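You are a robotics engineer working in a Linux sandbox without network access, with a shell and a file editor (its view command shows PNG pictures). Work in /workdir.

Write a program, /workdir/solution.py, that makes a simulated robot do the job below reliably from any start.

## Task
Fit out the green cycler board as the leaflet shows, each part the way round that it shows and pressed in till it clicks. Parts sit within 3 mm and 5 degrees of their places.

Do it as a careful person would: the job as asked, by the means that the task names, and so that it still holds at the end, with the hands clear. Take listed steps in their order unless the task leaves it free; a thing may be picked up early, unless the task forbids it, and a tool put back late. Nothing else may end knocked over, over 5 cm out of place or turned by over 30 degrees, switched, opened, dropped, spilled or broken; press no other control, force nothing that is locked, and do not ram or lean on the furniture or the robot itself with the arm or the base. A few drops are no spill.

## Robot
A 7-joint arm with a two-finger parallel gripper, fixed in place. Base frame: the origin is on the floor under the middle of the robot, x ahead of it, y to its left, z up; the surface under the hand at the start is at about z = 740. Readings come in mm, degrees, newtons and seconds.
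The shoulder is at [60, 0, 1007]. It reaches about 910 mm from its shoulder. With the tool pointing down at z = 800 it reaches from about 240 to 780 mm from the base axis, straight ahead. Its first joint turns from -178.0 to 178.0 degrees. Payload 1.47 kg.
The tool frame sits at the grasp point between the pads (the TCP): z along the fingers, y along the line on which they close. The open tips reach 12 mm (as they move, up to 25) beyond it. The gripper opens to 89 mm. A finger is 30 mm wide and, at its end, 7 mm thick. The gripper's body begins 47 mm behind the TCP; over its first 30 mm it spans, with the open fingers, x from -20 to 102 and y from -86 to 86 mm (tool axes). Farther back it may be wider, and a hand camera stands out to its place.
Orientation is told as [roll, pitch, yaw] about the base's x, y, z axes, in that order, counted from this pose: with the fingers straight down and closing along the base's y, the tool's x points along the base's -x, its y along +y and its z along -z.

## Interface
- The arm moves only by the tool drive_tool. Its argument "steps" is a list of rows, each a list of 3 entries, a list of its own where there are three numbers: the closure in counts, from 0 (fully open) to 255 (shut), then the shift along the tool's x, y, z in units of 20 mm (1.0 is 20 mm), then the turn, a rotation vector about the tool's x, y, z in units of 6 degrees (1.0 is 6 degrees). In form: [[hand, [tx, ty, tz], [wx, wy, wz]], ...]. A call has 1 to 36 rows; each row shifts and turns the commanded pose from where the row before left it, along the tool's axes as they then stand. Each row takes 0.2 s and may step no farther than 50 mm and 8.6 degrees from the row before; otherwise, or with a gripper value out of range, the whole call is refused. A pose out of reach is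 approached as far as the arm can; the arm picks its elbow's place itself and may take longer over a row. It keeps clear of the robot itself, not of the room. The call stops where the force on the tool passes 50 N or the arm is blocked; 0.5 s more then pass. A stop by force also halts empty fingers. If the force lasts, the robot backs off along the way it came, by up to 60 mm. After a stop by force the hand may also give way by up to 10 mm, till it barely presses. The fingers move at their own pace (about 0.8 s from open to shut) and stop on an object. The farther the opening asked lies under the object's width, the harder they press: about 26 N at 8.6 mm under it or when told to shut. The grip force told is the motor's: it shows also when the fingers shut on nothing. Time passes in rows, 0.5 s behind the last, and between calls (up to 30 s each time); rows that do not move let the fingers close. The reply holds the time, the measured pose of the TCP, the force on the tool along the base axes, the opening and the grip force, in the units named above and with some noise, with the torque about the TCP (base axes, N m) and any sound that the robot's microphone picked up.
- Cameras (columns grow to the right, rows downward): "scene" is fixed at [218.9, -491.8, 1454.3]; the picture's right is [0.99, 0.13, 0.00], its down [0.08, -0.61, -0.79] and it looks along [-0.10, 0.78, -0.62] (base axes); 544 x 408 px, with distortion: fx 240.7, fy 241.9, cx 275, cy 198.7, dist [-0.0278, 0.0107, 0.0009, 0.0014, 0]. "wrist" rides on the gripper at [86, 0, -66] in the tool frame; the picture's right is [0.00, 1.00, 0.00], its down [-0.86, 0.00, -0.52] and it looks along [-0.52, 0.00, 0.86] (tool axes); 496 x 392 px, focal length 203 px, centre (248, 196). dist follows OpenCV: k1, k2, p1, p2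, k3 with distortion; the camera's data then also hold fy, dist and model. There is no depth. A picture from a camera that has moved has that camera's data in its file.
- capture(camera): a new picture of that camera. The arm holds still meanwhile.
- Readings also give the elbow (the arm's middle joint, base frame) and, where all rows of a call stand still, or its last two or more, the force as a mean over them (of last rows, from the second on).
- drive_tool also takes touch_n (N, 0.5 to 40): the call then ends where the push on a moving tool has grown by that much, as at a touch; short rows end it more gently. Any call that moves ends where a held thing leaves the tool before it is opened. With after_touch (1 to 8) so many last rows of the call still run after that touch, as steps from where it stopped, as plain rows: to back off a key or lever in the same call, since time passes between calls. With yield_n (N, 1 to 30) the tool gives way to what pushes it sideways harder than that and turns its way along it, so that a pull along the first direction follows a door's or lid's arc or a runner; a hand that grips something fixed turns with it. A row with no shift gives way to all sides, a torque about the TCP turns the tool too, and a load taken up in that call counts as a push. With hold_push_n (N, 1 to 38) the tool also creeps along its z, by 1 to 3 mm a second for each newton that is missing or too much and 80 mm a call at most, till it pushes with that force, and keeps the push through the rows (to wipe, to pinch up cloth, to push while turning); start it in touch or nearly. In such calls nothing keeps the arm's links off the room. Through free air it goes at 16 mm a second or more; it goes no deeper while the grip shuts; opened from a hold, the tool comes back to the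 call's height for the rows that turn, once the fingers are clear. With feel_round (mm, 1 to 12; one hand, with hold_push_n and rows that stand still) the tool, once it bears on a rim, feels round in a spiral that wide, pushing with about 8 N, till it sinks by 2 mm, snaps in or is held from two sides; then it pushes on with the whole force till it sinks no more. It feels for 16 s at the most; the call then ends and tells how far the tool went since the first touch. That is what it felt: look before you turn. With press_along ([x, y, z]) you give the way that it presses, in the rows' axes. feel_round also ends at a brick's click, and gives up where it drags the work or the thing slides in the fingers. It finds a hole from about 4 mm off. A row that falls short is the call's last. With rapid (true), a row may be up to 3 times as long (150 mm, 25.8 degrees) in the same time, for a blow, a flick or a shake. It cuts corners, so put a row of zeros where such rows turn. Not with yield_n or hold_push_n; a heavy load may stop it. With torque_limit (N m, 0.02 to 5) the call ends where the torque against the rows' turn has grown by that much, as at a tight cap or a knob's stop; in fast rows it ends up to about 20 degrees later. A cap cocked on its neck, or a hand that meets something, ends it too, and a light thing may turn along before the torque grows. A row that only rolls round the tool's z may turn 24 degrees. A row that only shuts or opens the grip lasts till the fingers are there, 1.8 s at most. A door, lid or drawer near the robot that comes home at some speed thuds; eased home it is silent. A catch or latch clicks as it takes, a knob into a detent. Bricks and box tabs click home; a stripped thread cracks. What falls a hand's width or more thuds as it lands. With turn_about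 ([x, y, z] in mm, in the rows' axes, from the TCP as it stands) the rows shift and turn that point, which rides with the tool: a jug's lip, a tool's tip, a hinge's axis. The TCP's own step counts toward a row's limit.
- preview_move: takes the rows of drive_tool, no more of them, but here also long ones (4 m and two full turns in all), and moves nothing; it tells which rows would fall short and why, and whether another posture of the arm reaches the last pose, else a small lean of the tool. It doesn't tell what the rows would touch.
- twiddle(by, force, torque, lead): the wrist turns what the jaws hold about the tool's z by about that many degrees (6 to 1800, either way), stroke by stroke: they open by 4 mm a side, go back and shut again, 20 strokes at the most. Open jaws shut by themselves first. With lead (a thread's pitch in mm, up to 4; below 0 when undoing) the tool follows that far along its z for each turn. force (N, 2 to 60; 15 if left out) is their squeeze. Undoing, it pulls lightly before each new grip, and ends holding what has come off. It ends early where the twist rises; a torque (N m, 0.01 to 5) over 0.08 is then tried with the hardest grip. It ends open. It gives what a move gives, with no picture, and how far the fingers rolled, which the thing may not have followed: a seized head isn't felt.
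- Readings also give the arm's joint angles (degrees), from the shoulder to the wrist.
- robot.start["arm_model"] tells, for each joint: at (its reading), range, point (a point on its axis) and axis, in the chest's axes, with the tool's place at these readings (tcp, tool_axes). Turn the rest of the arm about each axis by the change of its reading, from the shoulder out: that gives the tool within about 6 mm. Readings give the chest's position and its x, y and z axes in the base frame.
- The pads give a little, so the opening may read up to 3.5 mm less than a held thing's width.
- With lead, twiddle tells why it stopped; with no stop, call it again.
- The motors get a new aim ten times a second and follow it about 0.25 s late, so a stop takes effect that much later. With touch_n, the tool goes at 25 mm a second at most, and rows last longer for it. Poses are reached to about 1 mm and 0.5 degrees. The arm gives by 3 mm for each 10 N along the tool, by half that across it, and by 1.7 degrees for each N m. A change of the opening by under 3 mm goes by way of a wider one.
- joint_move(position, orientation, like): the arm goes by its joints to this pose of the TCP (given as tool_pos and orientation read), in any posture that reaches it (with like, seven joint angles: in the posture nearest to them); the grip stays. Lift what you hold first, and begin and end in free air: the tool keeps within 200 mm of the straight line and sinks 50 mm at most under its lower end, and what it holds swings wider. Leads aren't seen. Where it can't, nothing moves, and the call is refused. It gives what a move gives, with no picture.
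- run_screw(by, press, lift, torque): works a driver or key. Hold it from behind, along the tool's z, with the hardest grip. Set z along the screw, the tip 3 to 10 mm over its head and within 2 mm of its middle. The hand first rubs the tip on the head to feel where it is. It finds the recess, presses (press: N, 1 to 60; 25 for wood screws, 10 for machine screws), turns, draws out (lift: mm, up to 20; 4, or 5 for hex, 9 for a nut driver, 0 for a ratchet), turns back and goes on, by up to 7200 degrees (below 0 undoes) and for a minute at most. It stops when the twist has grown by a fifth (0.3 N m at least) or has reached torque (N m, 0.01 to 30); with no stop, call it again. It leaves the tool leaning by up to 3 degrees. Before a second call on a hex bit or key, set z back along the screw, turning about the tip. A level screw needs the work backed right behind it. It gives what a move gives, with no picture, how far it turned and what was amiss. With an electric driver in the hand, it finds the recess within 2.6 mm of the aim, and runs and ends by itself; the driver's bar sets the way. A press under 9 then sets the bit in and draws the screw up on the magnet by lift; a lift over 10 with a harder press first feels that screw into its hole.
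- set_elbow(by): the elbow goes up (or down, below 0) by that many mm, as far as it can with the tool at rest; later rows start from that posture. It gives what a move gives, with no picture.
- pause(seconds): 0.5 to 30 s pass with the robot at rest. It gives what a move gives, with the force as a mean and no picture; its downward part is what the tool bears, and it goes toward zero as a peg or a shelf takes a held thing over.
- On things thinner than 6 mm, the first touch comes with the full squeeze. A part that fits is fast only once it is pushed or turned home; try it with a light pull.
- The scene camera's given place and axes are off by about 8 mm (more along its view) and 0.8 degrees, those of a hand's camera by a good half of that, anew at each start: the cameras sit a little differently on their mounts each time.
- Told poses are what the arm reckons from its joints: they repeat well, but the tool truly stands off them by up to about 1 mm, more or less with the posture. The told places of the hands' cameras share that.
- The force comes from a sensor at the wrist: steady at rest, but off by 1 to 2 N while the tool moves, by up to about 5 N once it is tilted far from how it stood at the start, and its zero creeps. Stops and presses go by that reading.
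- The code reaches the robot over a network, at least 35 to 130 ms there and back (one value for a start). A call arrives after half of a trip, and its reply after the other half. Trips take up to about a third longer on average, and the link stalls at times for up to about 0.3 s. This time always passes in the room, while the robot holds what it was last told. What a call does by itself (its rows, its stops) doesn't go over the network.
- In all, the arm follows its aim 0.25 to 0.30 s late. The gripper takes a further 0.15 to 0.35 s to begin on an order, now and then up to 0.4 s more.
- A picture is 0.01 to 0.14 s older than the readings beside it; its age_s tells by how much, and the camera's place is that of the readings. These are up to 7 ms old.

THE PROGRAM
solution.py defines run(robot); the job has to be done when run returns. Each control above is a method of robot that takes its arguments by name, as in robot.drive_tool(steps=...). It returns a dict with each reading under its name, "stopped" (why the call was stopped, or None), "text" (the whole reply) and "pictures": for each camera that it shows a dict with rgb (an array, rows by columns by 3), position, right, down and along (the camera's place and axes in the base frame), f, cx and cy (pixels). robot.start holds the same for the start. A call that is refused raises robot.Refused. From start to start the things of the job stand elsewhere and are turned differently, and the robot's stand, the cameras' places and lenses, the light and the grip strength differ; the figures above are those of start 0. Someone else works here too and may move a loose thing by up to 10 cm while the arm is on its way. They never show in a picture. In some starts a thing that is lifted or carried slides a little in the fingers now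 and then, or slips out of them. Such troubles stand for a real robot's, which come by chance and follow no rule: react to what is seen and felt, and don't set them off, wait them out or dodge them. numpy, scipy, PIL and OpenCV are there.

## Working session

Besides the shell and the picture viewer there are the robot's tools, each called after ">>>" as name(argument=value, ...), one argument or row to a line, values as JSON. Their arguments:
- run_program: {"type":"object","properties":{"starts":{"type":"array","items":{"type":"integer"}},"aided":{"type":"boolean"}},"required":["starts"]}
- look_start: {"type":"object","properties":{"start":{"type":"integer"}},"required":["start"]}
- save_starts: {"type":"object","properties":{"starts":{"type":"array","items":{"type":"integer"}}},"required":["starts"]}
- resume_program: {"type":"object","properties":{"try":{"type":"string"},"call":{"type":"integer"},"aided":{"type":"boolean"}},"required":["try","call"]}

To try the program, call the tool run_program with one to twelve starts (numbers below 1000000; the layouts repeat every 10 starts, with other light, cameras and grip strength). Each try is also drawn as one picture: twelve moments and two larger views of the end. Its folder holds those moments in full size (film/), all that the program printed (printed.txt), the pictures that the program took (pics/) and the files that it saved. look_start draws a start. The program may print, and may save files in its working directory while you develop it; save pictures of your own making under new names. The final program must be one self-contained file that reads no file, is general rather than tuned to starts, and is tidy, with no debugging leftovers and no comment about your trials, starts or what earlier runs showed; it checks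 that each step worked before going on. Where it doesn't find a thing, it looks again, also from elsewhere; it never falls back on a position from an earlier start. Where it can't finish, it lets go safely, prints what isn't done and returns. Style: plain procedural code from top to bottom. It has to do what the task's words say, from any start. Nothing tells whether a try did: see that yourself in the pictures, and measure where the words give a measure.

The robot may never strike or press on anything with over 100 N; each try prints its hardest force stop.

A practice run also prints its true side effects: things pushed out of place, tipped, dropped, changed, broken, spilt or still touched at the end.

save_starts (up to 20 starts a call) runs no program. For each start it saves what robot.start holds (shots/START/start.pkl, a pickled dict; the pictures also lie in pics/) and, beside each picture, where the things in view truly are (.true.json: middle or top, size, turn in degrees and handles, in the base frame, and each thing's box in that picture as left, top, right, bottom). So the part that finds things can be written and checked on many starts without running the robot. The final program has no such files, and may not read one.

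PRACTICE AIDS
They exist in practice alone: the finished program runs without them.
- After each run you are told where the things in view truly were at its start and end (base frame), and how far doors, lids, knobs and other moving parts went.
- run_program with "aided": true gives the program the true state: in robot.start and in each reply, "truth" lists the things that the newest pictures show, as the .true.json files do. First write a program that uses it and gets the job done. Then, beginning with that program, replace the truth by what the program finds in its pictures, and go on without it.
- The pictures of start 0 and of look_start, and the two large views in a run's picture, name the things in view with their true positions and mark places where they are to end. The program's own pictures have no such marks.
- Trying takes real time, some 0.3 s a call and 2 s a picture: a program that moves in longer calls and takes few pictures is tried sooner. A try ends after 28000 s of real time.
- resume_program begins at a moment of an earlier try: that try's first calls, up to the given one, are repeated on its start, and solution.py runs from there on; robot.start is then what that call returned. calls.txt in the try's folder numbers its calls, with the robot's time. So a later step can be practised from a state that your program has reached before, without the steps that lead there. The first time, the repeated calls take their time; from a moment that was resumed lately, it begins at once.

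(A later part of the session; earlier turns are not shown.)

```bash
cd /workdir; cat src/i_look.py src/j_grips.py
```

```text
# ---------------------------------------------------------------- looking

SURVEY = ((130, -140, 160), (280, -140, 30), (380, -90, 180), (380, 70, 60), (290, 190, 90), (280, 170, 200), (200, 0, -60), (-30, -140, 0),
          (-200, -140, 120), (-200, 20, 0), (-290, 190, 70), (-310, 190, -60), (-410, 90, 180), (-400, -60, 60), (-360, -140, 200))
SLIDE = 4.0


def on_board(x, y, z=0.0):
    return apply(S.board, (x, y, z))


def slanted(bearing, degrees):
    """A direction that is this far off straight down, toward a bearing in the board's frame."""
    return (S.board @ turn("z", bearing) @ turn("y", -degrees))[:3, :3] @ -UP


def viewpoints(target, way, distance, room, floor):
    """Poses of the hand, with their postures, from which the camera looks at a target along about this way; best first."""
    bearing = np.degrees(np.arctan2(target[1], target[0]))
    tools, costs = [], []
    for lean in (0, 15, 30, 45):
        for roll in range(0, 360, 15):
            R = (turn("z", bearing) @ turn("y", -lean) @ turn("z", roll))[:3, :3] @ FINGERS_DOWN
            for slant in (8, 20, 32):
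                sight = R @ (-np.sin(np.radians(slant)), 0, np.cos(np.radians(slant)))
                tool = pose(R, target - distance * sight - R @ CAMERA_IN_TOOL)
                tools.append(shift(0, 0, max(0, S.board[2, 3] + floor - tool[2, 3])) @ tool)
                sight = unit(target - apply(tools[-1], CAMERA_IN_TOOL))
                costs.append(np.degrees(np.arccos(min(sight @ way, 1))) / 10 + lean / 30 + abs(slant - 26) / 30 + (tools[-1] - tool)[2, 3] / 30)
    tools = np.array(tools)
    costs = costs + 3 * crowding(room, shift(0, 0, -12) @ tools, OPENINGS[-1], 10)
    order = np.argsort(costs)
    for chunk in np.array_split(order[np.isfinite(costs[order])], 8):
        if len(chunk):
            joints, good = postures(tools[chunk])
            yield from zip(tools[chunk][good], joints[good])


def look_at(target, way, distance, floor):
    """A view of a place, taken with the tool at least this high over the bench; None if the arm finds no way to take one."""
    room = room_for(placed(S.loose))
    aim_opening(OPENINGS[-1])
    for tool, joints in itertools.islice(viewpoints(target, way, distance, room, floor), 6):
        if travel(tool, joints):
            return photograph()
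    return None


def looks_at(target, ways, distance, floor):
    return [stage(view) for view in (look_at(target, slanted(*way), distance, floor) for way in ways) if view is not None]


def survey(turned):
    """Views of the whole bench round the board."""
    return [view for x, y, bearing in SURVEY for view in looks_at(on_board(x, y, 10), [(bearing + turned, 20)], 215, 130)]


def furnish(board, holders):
    S.board = board
    S.fixtures = [(BOARD, board)] + [(shape, board @ place) for shape, place in BACKDROP] + [(HOLDER, T) for T in holders]
    lay_ground()


def find_board(start):
    """Finds the board, and the hand camera's true place by looking at the board from several sides. Gives those views."""
    scene = start["pictures"]["scene"]
    views = [view_of(start["pictures"]["wrist"]),
             SimpleNamespace(rgb=scene["rgb"], f=scene["f"], centre=np.array([scene["cx"], scene["cy"]]) - 0.5, cam=camera_pose(scene),
                             lens=scene.get("dist"), depth=np.full(scene["rgb"].shape[:2], 1e6, np.float32))]
    for _ in range(3):
        furnish(search_board(views, BENCH_HEIGHT, S.tool[:2, 3], 460, 5)[0], [])
        fresh = [look_at(on_board(0, -5, 22), slanted(*way), 190, 90) for way in ((90, 5), (0, 38), (180, 38), (-90, 30), (70, 35))]
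        fits = [(view, *board_in_view(view, S.board)) for view in fresh if view is not None]
        good = [(view, board) for view, board, share in fits if share > 0.35]
        if len(good) >= 3:
            board, S.mount = calibrate(*zip(*good), BENCH_HEIGHT)
            furnish(board, [])
            return [stage(view) for view, _ in good]
        views += [view for view, _, _ in fits]
    return None


def rest_of(part):
    return [other for other in S.loose + S.fitted if other is not part]


def close_views(views, part):
    return views_round(views, part.shape, middle_of(part), part.shape.body.half.max() + 20, placed(rest_of(part)))


def lose(part):
    """Strikes a part off the lists, to be looked for round where it last was."""
    S.loose, S.fitted = ([other for other in parts if other is not part] for parts in (S.loose, S.fitted))
    S.traces.append(middle_of(part))
    note("lost", part.shape.name, spot(part.pose))  #DEV


def gone(part, view):
    """Whether a view clearly shows something else where a part was."""
    borne, shown = colour_fit(close_views([view], part), part.shape, part.pose[None], False)
    return shown[0] > 1.2 * np.prod(part.shape.body.half) ** (2 / 3) and borne[0] < -0.35 * shown[0]


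def review(view):
    """Strikes off the loose parts that should be in plain sight in a view and are not."""
    for part in list(S.loose):
        pixel, depth = project(view, apply(inv(view.cam), middle_of(part)))
        if in_picture(view, pixel, depth, 60) and depth < 240 and gone(part, view):
            lose(part)


def look_again(wanted):
    """Looks for missing parts: round where they last were, then, if the wanted kind is not found there, all over the bench."""
    traces, S.traces = S.traces, []
    for trace in traces:
        if missing():
            x, y = np.clip(apply(inv(S.board), trace)[:2], *np.transpose(BENCH) + [[30], [-30]])
            views = looks_at(on_board(x, y, 10), [(20, 22), (160, 22), (-90, 15)], 230, 130)
            for view in views:
                review(view)
            take_stock(views, np.clip([(x - 160, x + 160), (y - 160, y + 160)], *np.transpose(BENCH)[:, :, None]), 0.72)
    for turned in (90, 0):
        if not any(part.shape is wanted for part in S.loose):
            views = survey(turned) + looks_at(on_board(0, 0, 22), [(turned, 20), (turned + 180, 20)], 200, 110)
            for view in views:
                review(view)
            take_stock(views, BENCH, 0.55)
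    S.traces = []


def refit(part, views):
    """Works a part's pose out anew from these views, whichever way up."""
    vars(part).update(vars(locate(views, part.shape, middle_of(part), placed(rest_of(part)), [part.pose])), views=views)
    note("refit", part.shape.name, len(views), spot(part.pose), "c%.2f e%.2f lead %.2f" % (part.colour, part.edges, part.lead))  #DEV


def examine(part):
    """Looks at a part from nearby, from more sides as long as its pose is in doubt. Whether it is the part that it was taken for."""
    first, views = np.degrees(np.arctan2(*(inv(S.board) @ part.pose)[1::-1, 2])) if abs(part.pose[2, 2]) < 0.8 else 20, []
    for n, bearing in enumerate((180, 0, 90, 270)):
        if (part.sure > 0.78 and part.lead > 0.1 and n != 1) or (n == 3 and part.sure < 0.6):
            break
        views += looks_at(middle_of(part), [(first + bearing, 40)], 145, 70)
        if views and gone(part, views[-1]):
            lose(part)
            return False
        refit(part, views + best_views(part.views, middle_of(part), 5 - len(views)) if n == 0 else best_views(views + part.views[n:], middle_of(part), 5))
    if part.sure < 0.6:
        S.mistakes.append((part.shape, middle_of(part)))
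        lose(part)
    return part.sure >= 0.6


def stiffness(mm, degrees):
    """Weights that hold a fit to a pose by about this much, along and about each axis of a part."""
    return np.diag(np.r_[np.ones(3) / np.square(mm), np.ones(3) / np.radians(degrees) ** 2])


def track(part, view):
    """Fits a part's pose to one more view, close to where it was. Whether that view bears it out."""
    views = close_views([view], part)
    if not views or gone(part, view):
        return False
    fit = judge(views, part.shape, refine(views, part.shape, part.pose[None], [4, 3, 2, 2, 2], (part.pose, stiffness(0.6, 1.2))))
    note("track", np.r_[(fit.pose - part.pose)[:3, 3], angle_between(fit.pose, part.pose)].round(1), "c%.2f e%.2f" % (fit.colour, fit.edges))  #DEV
    keep_fit(view, fit)  #DEV
    if fit.sure < 0.62:
        return False
    part.pose, part.views = fit.pose, [view] + part.views[:4]
    return True


def fit_in_hand(part, view, grip):
    """Sees how a held part sits between the pads, and gives the tool's pose in the part's frame. As one view tells little along its line of
    sight, it gives two, the likelier first: as taken, and slid a little toward the fingertips. For a part that has slid far it gives a rough one."""
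    shape, due, axes = part.shape, view.tool @ inv(grip), np.kron(np.eye(2), grip[:3, :3])
    part.pose = due
    views, (x, y, z), middle = close_views([view], part), view.tool[:3, :3].T, shift(middle_of(part))

    def fit_near(T, starts, mm, degrees):
        return judge(views, shape, refine(views, shape, np.array(starts), [3, 3, 2, 2, 2], (T, axes @ stiffness(mm, degrees) @ axes.T)))

    out = shift(SLIDE * z) @ due
    held = fit_near(due, [due], (0.25, 0.7, 0.25), (0.3, 1, 0.3))
    slid = fit_near(out, [shift(a * x) @ out for a in (-4, -1, 2, 5)], (2, 0.7, 0.2), (0.3, 1.2, 0.3))
    Ts = np.array([shift(a * x + b * z) @ middle @ turn(y, c) @ inv(middle) @ due for a in (-6, 0, 6) for b in (0, 5, 10) for c in (-30, -15, 0, 15, 30)])
    Ts = climb(views, shape, best_of(views, shape, Ts, 10, True), [2, 1.5, 1], np.array([np.r_[x, 0, 0, 0], np.r_[z, 0, 0, 0], np.r_[0, 0, 0, y]]))
    far = fit_near(out, Ts, (10, 0.7, 10), (0.3, 30, 0.3))
    aside = np.linalg.norm(np.cross(middle_of(slid) - middle[:3, 3], unit(middle[:3, 3] - view.cam[:3, 3])))
    fit = slid if aside > 1.4 and slid.edges + slid.colour / 3 > held.edges + held.colour / 3 + 0.05 else held
    fit = far if far.colour > max(held.colour, slid.colour) + 0.7 else fit
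    note("in hand", *["%s c%.2f e%.2f" % (((middle_of(f) - middle[:3, 3]) @ view.tool[:3, :3]).round(1), f.colour, f.edges) for f in (held, slid, far)], "%.1f" % aside, "%.0f" % angle_between(fit.pose, due), "far" if fit is far else "slid" if fit is slid else "")  #DEV
    keep_fit(view, fit)  #DEV
    keep_due(view, due)  #DEV
    part.pose, S.load = fit.pose, inv(view.tool) @ fit.pose
    return [inv(one.pose) @ view.tool for one in ([far] if fit is far else [slid, held] if fit is slid else [held, slid])]


def board_here(view):
    """The board's pose as this view has it."""
    near = cut(view, None, None, placed(S.loose + S.fitted))
    return refine([near], BOARD, S.board[None], [3, 2, 2], (S.board, stiffness((1, 1, 0.2), (0.02, 0.02, 0.05))))[0]


# ---------------------------------------------------------------- choosing grips

GAPS = ((5.0, 0.0), (2.5, 0.8))
SETTING_DOWN = 3.0
FACES = np.array([turn("x", 0), turn("x", -90), turn("x", 90), turn("y", 90), turn("y", -90), turn("x", 180)])


def grips_of(shape):
    """The ways to hold a part: the tool's pose in the part's frame, the width that it closes on, a number that is shared by grips
    with the same direction, and how poor the hold is for carrying and for pressing."""
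    body, rows = shape.body, []
    pins = [b for b in shape.solids[1:] if b.half[0] > 3.5 and b.mid[1] == 0]
    for k in (0,) + (() if shape.round else (1,)) + ((2,) if pins or shape.round else ()):
        side, up = np.delete(np.eye(3), k, 0)
        width, middle = 2 * body.half[k] + shape.pins * (k == 2), body.mid - UP * shape.pins / 2 * (k == 2)
        barrel = shape.round and k == 0
        along, high = np.meshgrid(spread(3 if barrel else body.half @ side, 1), spread(body.half @ up, 1))
        face = along.reshape(-1, 1) * side + high.reshape(-1, 1) * up
        face = face[np.hypot(face[:, 0], face[:, 1]) < body.half[0]] if shape.round else face
        for angle, hand in itertools.product(range(0, 360, 10), (1, -1)):
            z, y = np.sin(np.radians(angle)) * side - np.cos(np.radians(angle)) * up, hand * np.eye(3)[k]
            R = np.stack([np.cross(y, z), y, z], 1)
            reach = body.half[0] if shape.round and k == 2 else np.abs(z) @ body.half
            for tip, aside in itertools.product(np.arange(3.5 - reach, min(reach + 8, 33 - reach), 1.25), range(-24, 25, 4)):
                under = face[(face @ z < tip - 0.5) & (np.abs(face @ R[:, 0] - aside) < 14.5)]
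                firm = np.sqrt(len(under) * (2 if barrel else 1))
                if firm > 4.5 and (k < 2 or not pins or any(b.mid @ z < tip - 1.5 and abs(b.mid @ R[:, 0] - aside) < 13 for b in pins)):
                    lever = abs(under.mean(0) @ side) * (3 if barrel else 1)
                    carry = (9 / firm) ** 2 + np.linalg.norm(under.mean(0)) / 40 + abs(aside) / 60 + width / 150 + 1.5 * (k == 2)
                    press = carry + (12 / firm) ** 2 + (lever / (0.3 * firm)) ** 2 if k < 2 else np.inf
                    rows.append((pose(R, middle + R @ (aside, 0, tip - fingertip(width))), width, 1000 * k + 2 * angle + hand + 1, carry, press))
    return SimpleNamespace(**dict(zip(("tools", "widths", "ways", "carry", "press"), map(np.array, zip(*rows)))))


def tilt_of(tools):
    return np.degrees(np.arccos((-tools[..., 2, 2]).clip(-1, 1)))


def way_out(tools):
    """The direction in which the fingers leave a part: as near to straight up as they can slide along its faces."""
    return unit(UP - tools[..., :3, 1] * tools[..., 2:3, 1])


def raised(tools, by):
    tools = tools.copy()
    tools[..., :3, 3] += by * way_out(tools)
    return tools


def awkwardness(tools, widths):
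    """The least that these poses of the hand cost on open ground: more the more they lean, infinite where they would meet that ground."""
    costs = (tilt_of(tools) / 55) ** 2 + (np.degrees(np.arcsin(np.abs(tools[:, 2, 1]).clip(0, 1))) / 35) ** 2
    for width in np.unique(widths):
        for points, margin in ((finger_points(width, 99), 0.8), (body_points(width + 10), 5)):
            outer = points[ConvexHull(points).vertices]
            costs[(widths == width) & ((tools[:, 2, :3] @ outer.T).min(1) + tools[:, 2, 3] < S.board[2, 3] + margin)] = np.inf
    return np.where(tilt_of(tools) < 66, costs, np.inf)


def within_reach(tools, ways, costs):
    """The costs, raised by the arm's strain, and infinite for each direction of grip that it cannot take up with something to spare."""
    ways = ways * 100 + (np.linalg.norm(tools[:, :2, 3], axis=1).clip(740, 1100) - 740) // 6
    usable = np.flatnonzero(np.isfinite(costs))
    kinds, first = np.unique(ways[usable], return_index=True)
    if len(kinds) == 0:
        return costs
    far = raised(tools[usable[first]], 30)
    far[:, :2, 3] += 6 * unit(far[:, :2, 3])
    joints, good = postures(far)
    strains = np.where(good & (arm_depths(joints) < -30), strain(joints, far), np.inf)
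    return costs + strains[np.searchsorted(kinds, ways).clip(0, len(kinds) - 1)]


def squeeze_in(room, tools, widths, spans):
    """What it costs to bring the fingers to these poses among the things in the room, and how wide they open there.
    They must clear a span, and close to a width."""
    costs, openings = np.full(len(tools), np.inf), np.zeros(len(tools))
    for width, span in np.unique(np.column_stack([widths, np.maximum(widths, np.ceil(spans - 0.3))]), axis=0):
        some = np.flatnonzero((widths == width) & (np.maximum(widths, np.ceil(spans - 0.3)) == span))
        some = some[depths_in(room.fingers, tools[some], finger_points(span + 3, 16))[:, 0] < 0]
        shut = crowding(room, tools[some], width)
        some, shut = some[np.isfinite(shut)], shut[np.isfinite(shut)]
        for gap, price in GAPS if len(some) and span < 80 else ():
            cost = np.maximum(shut, crowding(room, tools[some], span + 2 * gap)) + price
            askew = np.isfinite(cost) & (np.abs(tools[some, 2, 1]) > 0.08)
            for back in (8, 18, 35) if askew.any() else ():
                cost[askew] = np.maximum(cost[askew], crowding(room, raised(tools[some[askew]], back), span + 2 * gap, 5))
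            better = cost < costs[some]
            costs[some[better]], openings[some[better]] = cost[better], span + 2 * gap
    for failed in S.failures:
        costs += 2.5 * ((angle_between(tools, failed) < 17) & (np.linalg.norm((tools - failed)[:, :3, 3], axis=1) < 25))
    return costs, openings


def cheapest(room, least, widths, *ends):
    """Gives the cost, the number and the openings of the grips that fit in at each end (tool poses and spans), cheapest first."""
    order, pool = np.argsort(least)[:np.isfinite(least).sum()], []
    for first in range(0, len(order), 150):
        some = order[first:first + 150]
        while pool and pool[0][0] <= least[some[0]] + 0.15:
            yield heapq.heappop(pool)
        costs, openings = least[some], np.zeros((len(some), len(ends)))
        for n, (tools, spans) in enumerate(ends):
            alive = np.isfinite(costs)
            cost, openings[alive, n] = squeeze_in(room, tools[some[alive]], widths[some[alive]], spans[some[alive]])
            costs[alive] += cost
        for cost, number, opening in zip(costs, some, openings):
            if np.isfinite(cost):
                heapq.heappush(pool, (cost, number, tuple(opening)))
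    yield from sorted(pool)


def options(grips, poses, prices):
    """The grips that are possible on open ground for a part at any of these poses, with the least that each costs."""
    parts = []
    for n, T in enumerate(poses):
        some = np.flatnonzero(np.isfinite(prices) & (grips.tools[:, :3, 2] @ T[2, :3] < -0.4))
        tools = T @ grips.tools[some]
        least = awkwardness(tools, grips.widths[some]) + prices[some]
        parts.append([column[np.isfinite(least)] for column in (tools, some, grips.ways[some] + 10000 * n, least, np.full(len(some), n))])
    tools, numbers, ways, least, which = map(np.concatenate, zip(*parts))
    return SimpleNamespace(tools=tools, numbers=numbers, least=within_reach(tools, ways, least), which=which, widths=grips.widths[numbers])


def pick_options(part, grips, skews):
    """The grips on a part where it lies. A part that is taken askew is held by two edges, or turns in between the fingers."""
    shape, middle, T = part.shape, shift(middle_of(part)), part.pose
    poses, prices = [middle @ turn("z", skew) @ inv(middle) @ T for skew in skews], [(skew / 13) ** 2 + 0.7 * (skew != 0) for skew in skews]
    if shape.round and abs(T[2, 2]) > 0.9:
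        poses, prices = [T @ turn("z", a) for a in range(0, 180, 15)], np.zeros(12)
    elif shape.round:
        poses = [U @ turn("z", np.degrees(np.arctan2(-T[2, 0], T[2, 1]))) for U in poses]
    found = options(grips, poses, 0 * grips.carry)
    found.least += np.array(prices)[found.which]
    across = np.einsum("nj,nkj->nk", found.tools[:, :3, 1], apply(T, shape.corners if not shape.round else shape.rim)[None] - found.tools[:, None, :3, 3])
    found.spans = 2 * np.abs(across).max(1)
    return found


def steady_faces(shape):
    return FACES[1:3] if shape.name.endswith("fuse") else FACES[[0, 1, 5]] if shape.round else FACES


def resting_on(shape, face, place, yaw=0.0):
    """The pose of a part that lies on one of its faces at a place."""
    T = turn("z", yaw) @ face @ shift(-shape.body.mid)
    return shift(place - UP * apply(T, shape.corners)[:, 2].min()) @ T


def straight_in(room, picks, seats):
    """The best move that takes a part to its seat in one grip."""
    order = np.lexsort((seats.least, seats.numbers))
    first, last = (np.searchsorted(seats.numbers[order], picks.numbers, side) for side in ("left", "right"))
    one = np.concatenate([np.flatnonzero(first + k < last) for k in range(6)])
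    two = order[np.concatenate([first[first + k < last] + k for k in range(6)])]
    for cost, n, openings in cheapest(room, picks.least[one] + seats.least[two], picks.widths[one], (picks.tools[one], picks.spans[one]), (seats.tools[two], picks.widths[one])):
        return SimpleNamespace(cost=cost, pick=picks.tools[one[n]], number=picks.numbers[one[n]], openings=openings, place=shift(0, 0, 2) @ seats.tools[two[n]], seated=True)
    return None


def by_way_of_rest(room, part, others, picks, seats, limit):
    """The best move that sets a part down, in the open, in such a way that it can be taken from there to its seat."""
    shape, grips = part.shape, S.grips[part.shape.name]
    faces = steady_faces(shape)
    lying = [awkwardness(resting_on(shape, face, S.board[:3, 3]) @ grips.tools, grips.widths) for face in faces]
    onward, empty = [], room_for([])
    for flat in lying:
        cost, n, _ = next(cheapest(empty, seats.least + flat[seats.numbers], seats.widths, (seats.tools, seats.widths)), (np.inf, 0, ()))
        onward.append((cost, seats.numbers[n]))
    onward = [min([direct] + [(SETTING_DOWN + (flat + other + grips.carry).min() + further[0], (flat + other + grips.carry).argmin())
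                              for other, further in zip(lying, onward)]) for flat, direct in zip(lying, onward)]
    totals = np.array([flat + cost for flat, (cost, _) in zip(lying, onward)])
    least = picks.least + (SETTING_DOWN + grips.carry + totals.min(0))[picks.numbers]
    for cost, n, openings in itertools.islice(cheapest(room, np.where(least < limit, least, np.inf), picks.widths, (picks.tools, picks.spans)), 0, 60, 12):
        face = totals[:, picks.numbers[n]].argmin()
        rest = choose_rest(room, part, others, faces[face], *((grips.tools[k], grips.widths[k]) for k in (picks.numbers[n], onward[face][1])))
        if rest is not None and cost < limit:
            return SimpleNamespace(cost=cost, pick=picks.tools[n], number=picks.numbers[n], openings=(openings[0], rest[1]), place=rest[0], seated=False)
    return None


def choose_rest(room, part, others, face, *grips):
    """Where to set a part down in the first of two grips so that the second can follow: the tool's pose and its opening."""
    clear = np.linalg.norm(part.shape.body.half) + 12
    places = [place for place in S.rests if all(np.linalg.norm((place - middle_of(other))[:2]) > clear + np.linalg.norm(other.shape.body.half) for other in others)]
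    if not places:
        return None
    poses = np.array([resting_on(part.shape, face, place, yaw + 15) for place in places for yaw in range(0, 360, 30)])
    (first, width), (second, next_width) = ((poses @ tool, np.full(len(poses), across)) for tool, across in grips)
    least = (np.linalg.norm(poses[:, :2, 3] - S.board[:2, 3], axis=1) + np.linalg.norm(poses[:, :2, 3] - middle_of(part)[:2], axis=1)) / 1500
    least = least + np.abs(np.linalg.norm(poses[:, :2, 3], axis=1) - 540) / 400 + squeeze_in(room, second, next_width, next_width)[0]
    for tools in (first, second):
        least = within_reach(tools, np.arange(len(poses)), least)
    for _, n, openings in cheapest(room, least, width, (first, width)):
        return first[n], openings[0]
    return None


def plan_move(part, seat, others, aside=False):
    """The best next move of a part: straight into its seat, or else (or to put it aside) to a rest."""
    shape, room = part.shape, room_for(placed(others))
    if shape.name not in S.grips:
        S.grips[shape.name] = grips_of(shape)
    grips, best = S.grips[shape.name], None
    seats = options(grips, [shift(0, 0, -2) @ seat @ turn("z", a) for a in shape.fits], grips.press)
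    seats.least += (tilt_of(seats.tools) / 45) ** 2
    for skews, enough in (((0,), 5.5), ((-24, -12, 12, 24), 0)):
        picks = pick_options(part, grips, skews)
        plan = None if aside or skews[0] else straight_in(room, picks, seats)
        best = plan if best is None or (plan is not None and plan.cost < best.cost) else best
        if best is None or best.cost > SETTING_DOWN + 1.5:
            best = by_way_of_rest(room, part, others, picks, seats, np.inf if best is None else best.cost) or best
        if best is not None and (best.cost < enough or (not best.seated and squeeze_in(room, best.pick[None], *[grips.widths[[best.number]]] * 2)[0][0] < 1)):
            break
    return best
```

```bash
cd /workdir; cat src/g_find.py
```

```text
# ---------------------------------------------------------------- finding things

CUBE_TURNS = np.array([pose(R) for R in Rotation.create_group("O").as_matrix()])
RESTING = np.array([turn("z", yaw) @ T for T in CUBE_TURNS for yaw in range(0, 90, 10)])
ANY_TURNS = np.array([pose(R) for R in Rotation.random(400, 0).as_matrix()])


def brightness(paint):
    return np.log(np.add(PAINTS[paint][:3], 8)).mean()


def best_views(views, middle, count):
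    """The few views that show a place from nearest and from the most different sides."""
    worth, ways = [], [unit(view.cam[:3, 3] - middle) for view in views]
    for view in views:
        pixel, depth = project(view, apply(inv(view.cam), corners_of(middle + 5 * UP, (8, 8, 3))))
        seen = in_picture(view, pixel, depth) & (nearest(view.depth, pixel) > depth - 8)
        worth.append(seen.mean() ** 2 / np.linalg.norm(view.cam[:3, 3] - middle) ** 1.5)
    chosen = []
    while len(chosen) < count and max(worth, default=0) > 1e-5:
        chosen.append(int(np.argmax(worth)))
        worth = [w * (n != chosen[-1]) * min(1, 0.4 + np.linalg.norm(way - ways[chosen[-1]])) for n, (w, way) in enumerate(zip(worth, ways))]
    return [views[n] for n in chosen]


def views_round(views, shape, middle, reach, others):
    """The pieces of these views round a place, each with its evidence for the paint of every piece of a part."""
    pieces = [piece for piece in (cut(view, middle, reach, others) for view in views) if piece is not None]
    for piece in pieces:
        found = {paint: evidence(piece, paint) for paint in {b.paint for b in shape.pieces} - set(PRINTS)}
        plain = found[shape.paint].clip(0)
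        piece.evidence = np.dstack([plain if b.paint in PRINTS else np.maximum(found[b.paint], plain / 2) if is_mark(b) else found[b.paint]
                                    for b in shape.pieces])
    return pieces


def colour_fit(views, shape, Ts, fine):
    """For each pose: the area of the part's skin that the colours and marks bear out, less the area that they speak against,
    and the area that should show."""
    skin = np.float32(shape.skins[fine])
    piece, borne, shown = skin[:, 8].astype(int), np.zeros(len(Ts)), np.zeros(len(Ts))
    pins = np.array([n > 0 and not is_mark(b) for n, b in enumerate(shape.pieces)])[piece]
    for view in views:
        M = inv(view.cam) @ Ts
        eye = np.float32(inv(M)[:, :3, 3])
        facing = (eye @ skin[:, 3:6].T - (skin[:, :3] * skin[:, 3:6]).sum(1)) / np.linalg.norm(eye, axis=1)[:, None]
        facing[:, pins] *= ~blocked(2 * skin[None, pins, :3] - eye[:, None], eye[:, None], shape.inner[0][:1], shape.inner[1][:1])
        pixel, depth = project(view, apply(np.float32(M), skin[:, :3]))
        rows, columns = view.depth.shape
        row, column = (pixel[..., 1] + 0.5).clip(0, rows - 1).astype(int), (pixel[..., 0] + 0.5).clip(0, columns - 1).astype(int)
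        area = facing.clip(0) * skin[:, 6] * in_picture(view, pixel, depth, 0) * (view.depth[row, column] > depth - 3)
        borne += (area * view.evidence[row, column, piece]).sum(1)
        shown += (area * (view.expected[row, column] != BLANK)).sum(1)
        for paint, mark, plain in shape.marks if fine else ():
            due = PRINTS[paint] if paint in PRINTS else 0.4 * (brightness(paint) - brightness(shape.paint))
            if abs(due) > 0.08:
                on, off = ((area[:, k] * view.light[row[:, k], column[:, k]]).sum(1) / (area[:, k].sum(1) + 1e-6) for k in (mark, plain))
                borne += 3 * area[:, mark].sum(1) * (((on - off) / due).clip(-0.3, 1) - 0.4)
    return borne, shown


def unsupported(shape, Ts):
    """By how much a part at each pose would float in the air, or reach into the bench and what stands on it."""
    floats = -depths_in(S.ground_high, Ts, shape.rim)
    sinks = np.maximum(depths_in(S.ground_low, Ts, shape.rim[shape.rim[:, 2] >= 0]), S.board[2, 3] - apply(Ts, shape.corners)[..., 2].min(1))
    return (floats - 1.5).clip(0, 10) + (sinks - 1.5).clip(0)


def merit(views, shape, Ts, fine):
    """How well each pose agrees with the views, for a part that rests on something unless the views show it in the hand."""
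    total = colour_fit(views, shape, Ts, fine)[0]
    if not S.held:
        total -= 1.0 * len(views) * np.prod(shape.body.half) ** (1 / 3) * unsupported(shape, Ts)
    if fine:
        found, count = edge_support(views, shape, Ts)
        total += 8 * (found - 0.35 * count)
    return total


def climb(views, shape, Ts, sizes, free=np.eye(6)):
    """Tries random steps of these sizes (mm) from each pose, and keeps the best. free's rows are the shifts and turns that may be made."""
    rng = np.random.default_rng(1)
    for size in sizes:
        steps = rng.normal(size=(len(Ts), 12, len(free))) @ free * size * np.repeat([1, 1.2 / shape.body.half.max()], 3)
        steps[:, 0], steps[:, 1:5, 3:], steps[:, 5:9, :3] = 0, 0, 0
        middles = nudged(np.eye(4), np.repeat(np.hstack([Ts[:, :3] @ np.r_[shape.body.mid, 1], 0 * Ts[:, 0, :3]]), 12, 0))
        tried = nudged(middles, steps.reshape(-1, 6)) @ inv(middles) @ np.repeat(Ts, 12, 0)
        Ts = tried[merit(views, shape, tried, False).reshape(-1, 12).argmax(1) + 12 * np.arange(len(Ts))]
    return Ts


def set_down(shape, Ts):
    """These poses raised or lowered until the part rests on something."""
    Ts = Ts.copy()
    Ts[:, 2, 3] += depths_in(S.ground_low, Ts, shape.rim)
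    return Ts


def best_of(views, shape, Ts, count, fine):
    """The best few of these poses that differ from each other."""
    kept = np.zeros((0, 4, 4))
    for T in Ts[np.argsort(-merit(views, shape, Ts, fine))]:
        if len(kept) < count and not same_pose(shape, kept, T, 2, 12).any():
            kept = np.concatenate([kept, T[None]])
    return kept


def same_pose(shape, Ts, T, mm, degrees):
    if shape.round:
        apart = np.degrees(np.arccos((Ts[..., :3, 2] @ T[:3, 2]).clip(-1, 1)))
    else:
        apart = np.min([angle_between(Ts, T @ turn("z", a)) for a in shape.fits], 0)
    return (apart < degrees) & (np.linalg.norm((Ts - T)[..., :3, :] @ np.r_[shape.body.mid, 1], axis=-1) < mm)


def turned_over(shape, Ts):
    """These poses with the part's body left where it is, but its faces swapped in all ways that keep roughly its outline."""
    middle, half = shift(shape.body.mid), shape.body.half
    swaps = CUBE_TURNS[np.abs(np.log(np.abs(CUBE_TURNS[:, :3, :3]) @ half / half)).max(1) < 0.4]
    return (Ts[:, None] @ middle @ swaps @ inv(middle)).reshape(-1, 4, 4)


def judge(views, shape, Ts):
    """The best of these poses, with how well colours and edges bear it out (up to about 1), and its lead over the next."""
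    Ts = best_of(views, shape, Ts, 2, True)
    merits, (borne, shown), (found, count) = merit(views, shape, Ts, True), colour_fit(views, shape, Ts, True), edge_support(views, shape, Ts)
    least = 2 * np.prod(shape.body.half) ** (2 / 3) * max(len(views), 2) / 2
    colour, edges = borne[0] / max(shown[0], least), found[0] / max(count[0], 30)
    return SimpleNamespace(shape=shape, pose=Ts[0], colour=colour, edges=edges, sure=edges + min(colour, 0.6) / 2,
                           lead=(merits[0] - merits[-1]) / max(shown[0], least) if len(Ts) > 1 else 1.0)


def locate(views, shape, middle, others, seeds=()):
    """The pose of a part that lies about here, whichever way up."""
    views = views_round(views, shape, middle, shape.body.half.max() + 20, others)
    level, leaning = (shift(middle) @ turns @ shift(-shape.body.mid) for turns in (RESTING, ANY_TURNS))
    level = climb(views, shape, best_of(views, shape, set_down(shape, level), 16, False), [3, 2, 2, 1, 1], np.eye(6)[[0, 1, 5]])
    leaning = climb(views, shape, best_of(views, shape, np.concatenate([leaning, set_down(shape, leaning)]), 16, False), [3, 3, 2, 2])
    Ts = np.concatenate([best_of(views, shape, level, 5, False), climb(views, shape, best_of(views, shape, leaning, 6, False), [2, 1.5, 1, 1])])
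    Ts = np.array([*Ts, *refine(views, shape, Ts, [5, 4, 3, 3, 2, 2]), *seeds])
    for _ in range(2):
        Ts = best_of(views, shape, Ts, 3, True)
        Ts = best_of(views, shape, turned_over(shape, Ts), 10, True)
        Ts = np.concatenate([Ts, set_down(shape, Ts[:4]), climb(views, shape, Ts[:6], [1.5, 1, 0.7])])
        Ts = refine(views, shape, Ts, [4, 3, 3, 2, 2, 2])
    return judge(views, shape, Ts)


def grid_of(bounds, cell, heights):
    """Points in the base frame, by height, y and x of the board's frame."""
    z, y, x = np.meshgrid(heights, np.arange(*bounds[1], cell), np.arange(*bounds[0], cell), indexing="ij")
    return np.float32(apply(S.board, np.stack([x, y, z], -1)))


def spots(views, shapes, bounds, others):
    """For each kind of part: the places where the views agree on its colours, best first."""
    points = grid_of(bounds, 4, np.arange(3, 56, 4))
    total, count = np.zeros((len(shapes),) + points.shape[:-1], np.float32), np.zeros(points.shape[:-1], np.float32)
    for view in views:
        view = cut(view, None, None, others)
        pixel, depth = project(view, apply(np.float32(inv(view.cam)), points))
        seen = in_picture(view, pixel, depth) & (depth < 600)
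        seen[seen] = (nearest(view.depth, pixel[seen]) > depth[seen]) & (nearest(view.expected, pixel[seen]) != BLANK)
        count += seen
        for k, shape in enumerate(shapes):
            found = np.max([evidence(view, b.paint) * (1 if b.paint == shape.paint or b.paint == "screen" else 0.3)
                            for b in shape.pieces if b.paint not in PRINTS], 0)
            total[k][seen] += nearest(found, pixel[seen])
    for k, shape in enumerate(shapes):
        size = np.prod(shape.body.half) ** (1 / 3) / 4
        agreed = np.where(count > 1, total[k] / (count + 1), 0).clip(0) ** 2
        agreed = (ndimage.gaussian_filter(agreed, 0.55 * size, mode="constant") * np.linspace(1.1, 0.7, len(points))[:, None, None]
                  - 1.5 * ndimage.gaussian_filter(agreed.mean(0), 2.2 * size))
        peaks = np.argwhere((agreed == ndimage.maximum_filter(agreed, int(4 * size) | 1)) & (agreed > 0.03))
        yield sorted(((agreed[tuple(p)], points[tuple(p)].astype(float)) for p in peaks), key=lambda spot: -spot[0])


def find_holders(views):
    """The foam holders' poses."""
    points = grid_of(BENCH, 2, [17])[0]
    total, count = np.zeros(points.shape[:2]), np.zeros(points.shape[:2])
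    for view in views:
        found, seen = from_above(view, points, evidence(view, "foam"))
        total, count = total + found * seen, count + seen
    foam, holders = np.float32(total / (count + 1)), []
    x, y = np.meshgrid(*[np.arange(-160, 161, 2.0)] * 2)
    scores = []
    for yaw in range(0, 180, 3):
        u, v = np.abs(apply(turn("z", -yaw), np.dstack([x, y, 0 * x]))).transpose(2, 0, 1)[:2]
        pattern = np.float32((u < 80) & (v < 120)) * 2 - ((u < 90) & (v < 130))
        scores.append(cv2.filter2D(foam, -1, np.float32(pattern / np.abs(pattern).sum()), borderType=cv2.BORDER_CONSTANT))
    scores = np.array(scores)
    while scores.max() > 0.3:
        n, row, column = np.unravel_index(scores.argmax(), scores.shape)
        T = shift(points[row, column] - 17 * UP) @ pose(S.board[:3, :3]) @ turn("z", 3 * n)
        near = [cut(view, None, None, []) for view in views if np.linalg.norm((view.cam - T)[:2, 3]) < 330]
        holders.append(refine(near, HOLDER, T[None], [6, 6, 4, 3, 2, 2], (T, np.diag([0, 0, 1e4, 1e8, 1e8, 0])))[0])
        scores[:, np.linalg.norm(points - points[row, column], axis=2) < 170] = 0
    return holders


def middle_of(part):
    return apply(part.pose, part.shape.body.mid)


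def placed(parts, but=None):
    return [(part.shape, part.pose) for part in parts if part is not but]


def overlaps(part, others):
    """Whether a part's middle lies in one of these others, or theirs in it."""
    def inside(a, b):
        return (np.abs(apply(inv(b.pose), middle_of(a)) - b.shape.body.mid) < b.shape.body.half + 0.5 * a.shape.body.half.min()).all()

    return any(inside(part, other) or inside(other, part) for other in others)


def missing():
    """The kinds of part that have not all been found, with how many each lacks."""
    lacking = [(shape, sum(kind is shape for kind, _ in STEPS) - sum(part.shape is shape for part in S.loose + S.fitted)) for shape in KINDS]
    return [(shape, count) for shape, count in lacking if count > 0]


def take_stock(views, bounds, least):
    """Looks in these views for the parts that are missing, and enters those that are sure enough."""
    lacking, found, known = missing(), [], placed(S.loose + S.fitted)
    for (shape, count), places in zip(lacking, spots(views, [shape for shape, _ in lacking], bounds, known)):
        for _, middle in places[:count + 7]:
            good = [part for part in found if part.sure > 0.85]
            taken = [middle_of(part) for part in good] + [spot for kind, spot in S.mistakes if kind is shape]
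            if sum(part.shape is shape for part in good) < count and all(np.linalg.norm((middle - spot)[:2]) > 14 for spot in taken):
                near = best_views(views, middle, 5)
                if near:
                    found.append(locate(near, shape, middle, known + placed(good)))
                    found[-1].views, found[-1].tries = near, 0
    for part in sorted(found, key=lambda part: -part.sure):
        if part.sure > least and any(shape is part.shape for shape, _ in missing()) and not overlaps(part, S.loose + S.fitted):
            S.loose.append(part)


def map_clutter(views):
    """A height map of what else stands on the bench: the space through which the views do not see what is known to lie behind."""
    bounds = [(low, low + size) for low, size in zip(MAP_LOW, MAP_SIZE[::-1])]
    points = grid_of(bounds, 4, np.arange(3, 160, 5))
    hidden, count = np.zeros(points.shape[:-1], np.float32), np.zeros(points.shape[:-1], np.float32)
    for view in views:
        view = cut(view, None, None, placed(S.loose + S.fitted))
        telling = np.isin(view.expected, [PAINT_NUMBER[paint] for paint in ("bench", "foam", "board")])
        due = LIKELY[view.expected, view.cells]
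        strange = due < 0.1 * (ANY_PAINT[view.cells] - due) + ANY_COLOUR / 4
        for level, layer in enumerate(points):
            pixel, depth = project(view, apply(np.float32(inv(view.cam)), layer))
            seen = in_picture(view, pixel, depth) & (depth < 500)
            seen[seen] = nearest(telling, pixel[seen]) & (nearest(view.depth, pixel[seen]) > depth[seen])
            count[level] += seen
            hidden[level][seen] += nearest(strange, pixel[seen])
    filled = (hidden > 0.6 * count) & (count > 0)
    heights = np.float32(np.cumprod(ndimage.maximum_filter1d(filled, 3, 0), 0).sum(0) * 5.0 - 5).clip(0)
    heights = cv2.resize(heights, MAP_SIZE[::-1], interpolation=cv2.INTER_NEAREST)
    known = widened(height_map(placed(S.loose), S.heights), [6])[..., 0]
    heights[((known > 0) & (heights < known + 25)) | (cv2.erode(on_bench(), np.ones((21, 21), np.uint8)) == 0)] = 0
    return heights


def on_bench():
    x, y = np.meshgrid(np.arange(MAP_SIZE[1]) + MAP_LOW[0], np.arange(MAP_SIZE[0]) + MAP_LOW[1])
    return np.uint8((x < BENCH[0][1]) & (y > BENCH[1][0]))


def find_rests(views):
    """Places on the bench and the holders that are level and plain, so that a part can be set down there."""
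    level = (widened(np.maximum(S.heights, S.clutter), [24])[..., 0] + widened(-S.heights, [24])[..., 0] < 1) & (widened(1 - on_bench(), [45])[..., 0] == 0)
    rests = []
    for y in range(-140, 240, 12):
        for x in range(-360, 350, 12):
            cell = (y - MAP_LOW[1], x - MAP_LOW[0])
            if level[cell] and all(np.linalg.norm(on_board(x, y)[:2] - rest[:2]) > 35 for rest in rests):
                points = grid_of(((x - 20, x + 21), (y - 20, y + 21)), 1.5, [S.heights[cell]])[0]
                looks = [from_above(view, points, view.light) for view in best_views(views, on_board(x, y, S.heights[cell]), 2)]
                if looks and all(np.abs(light - cv2.blur(light, (9, 9))).max() < 0.14 for light, _ in looks):
                    rests.append(on_board(x, y, S.heights[cell]))
    return rests
```

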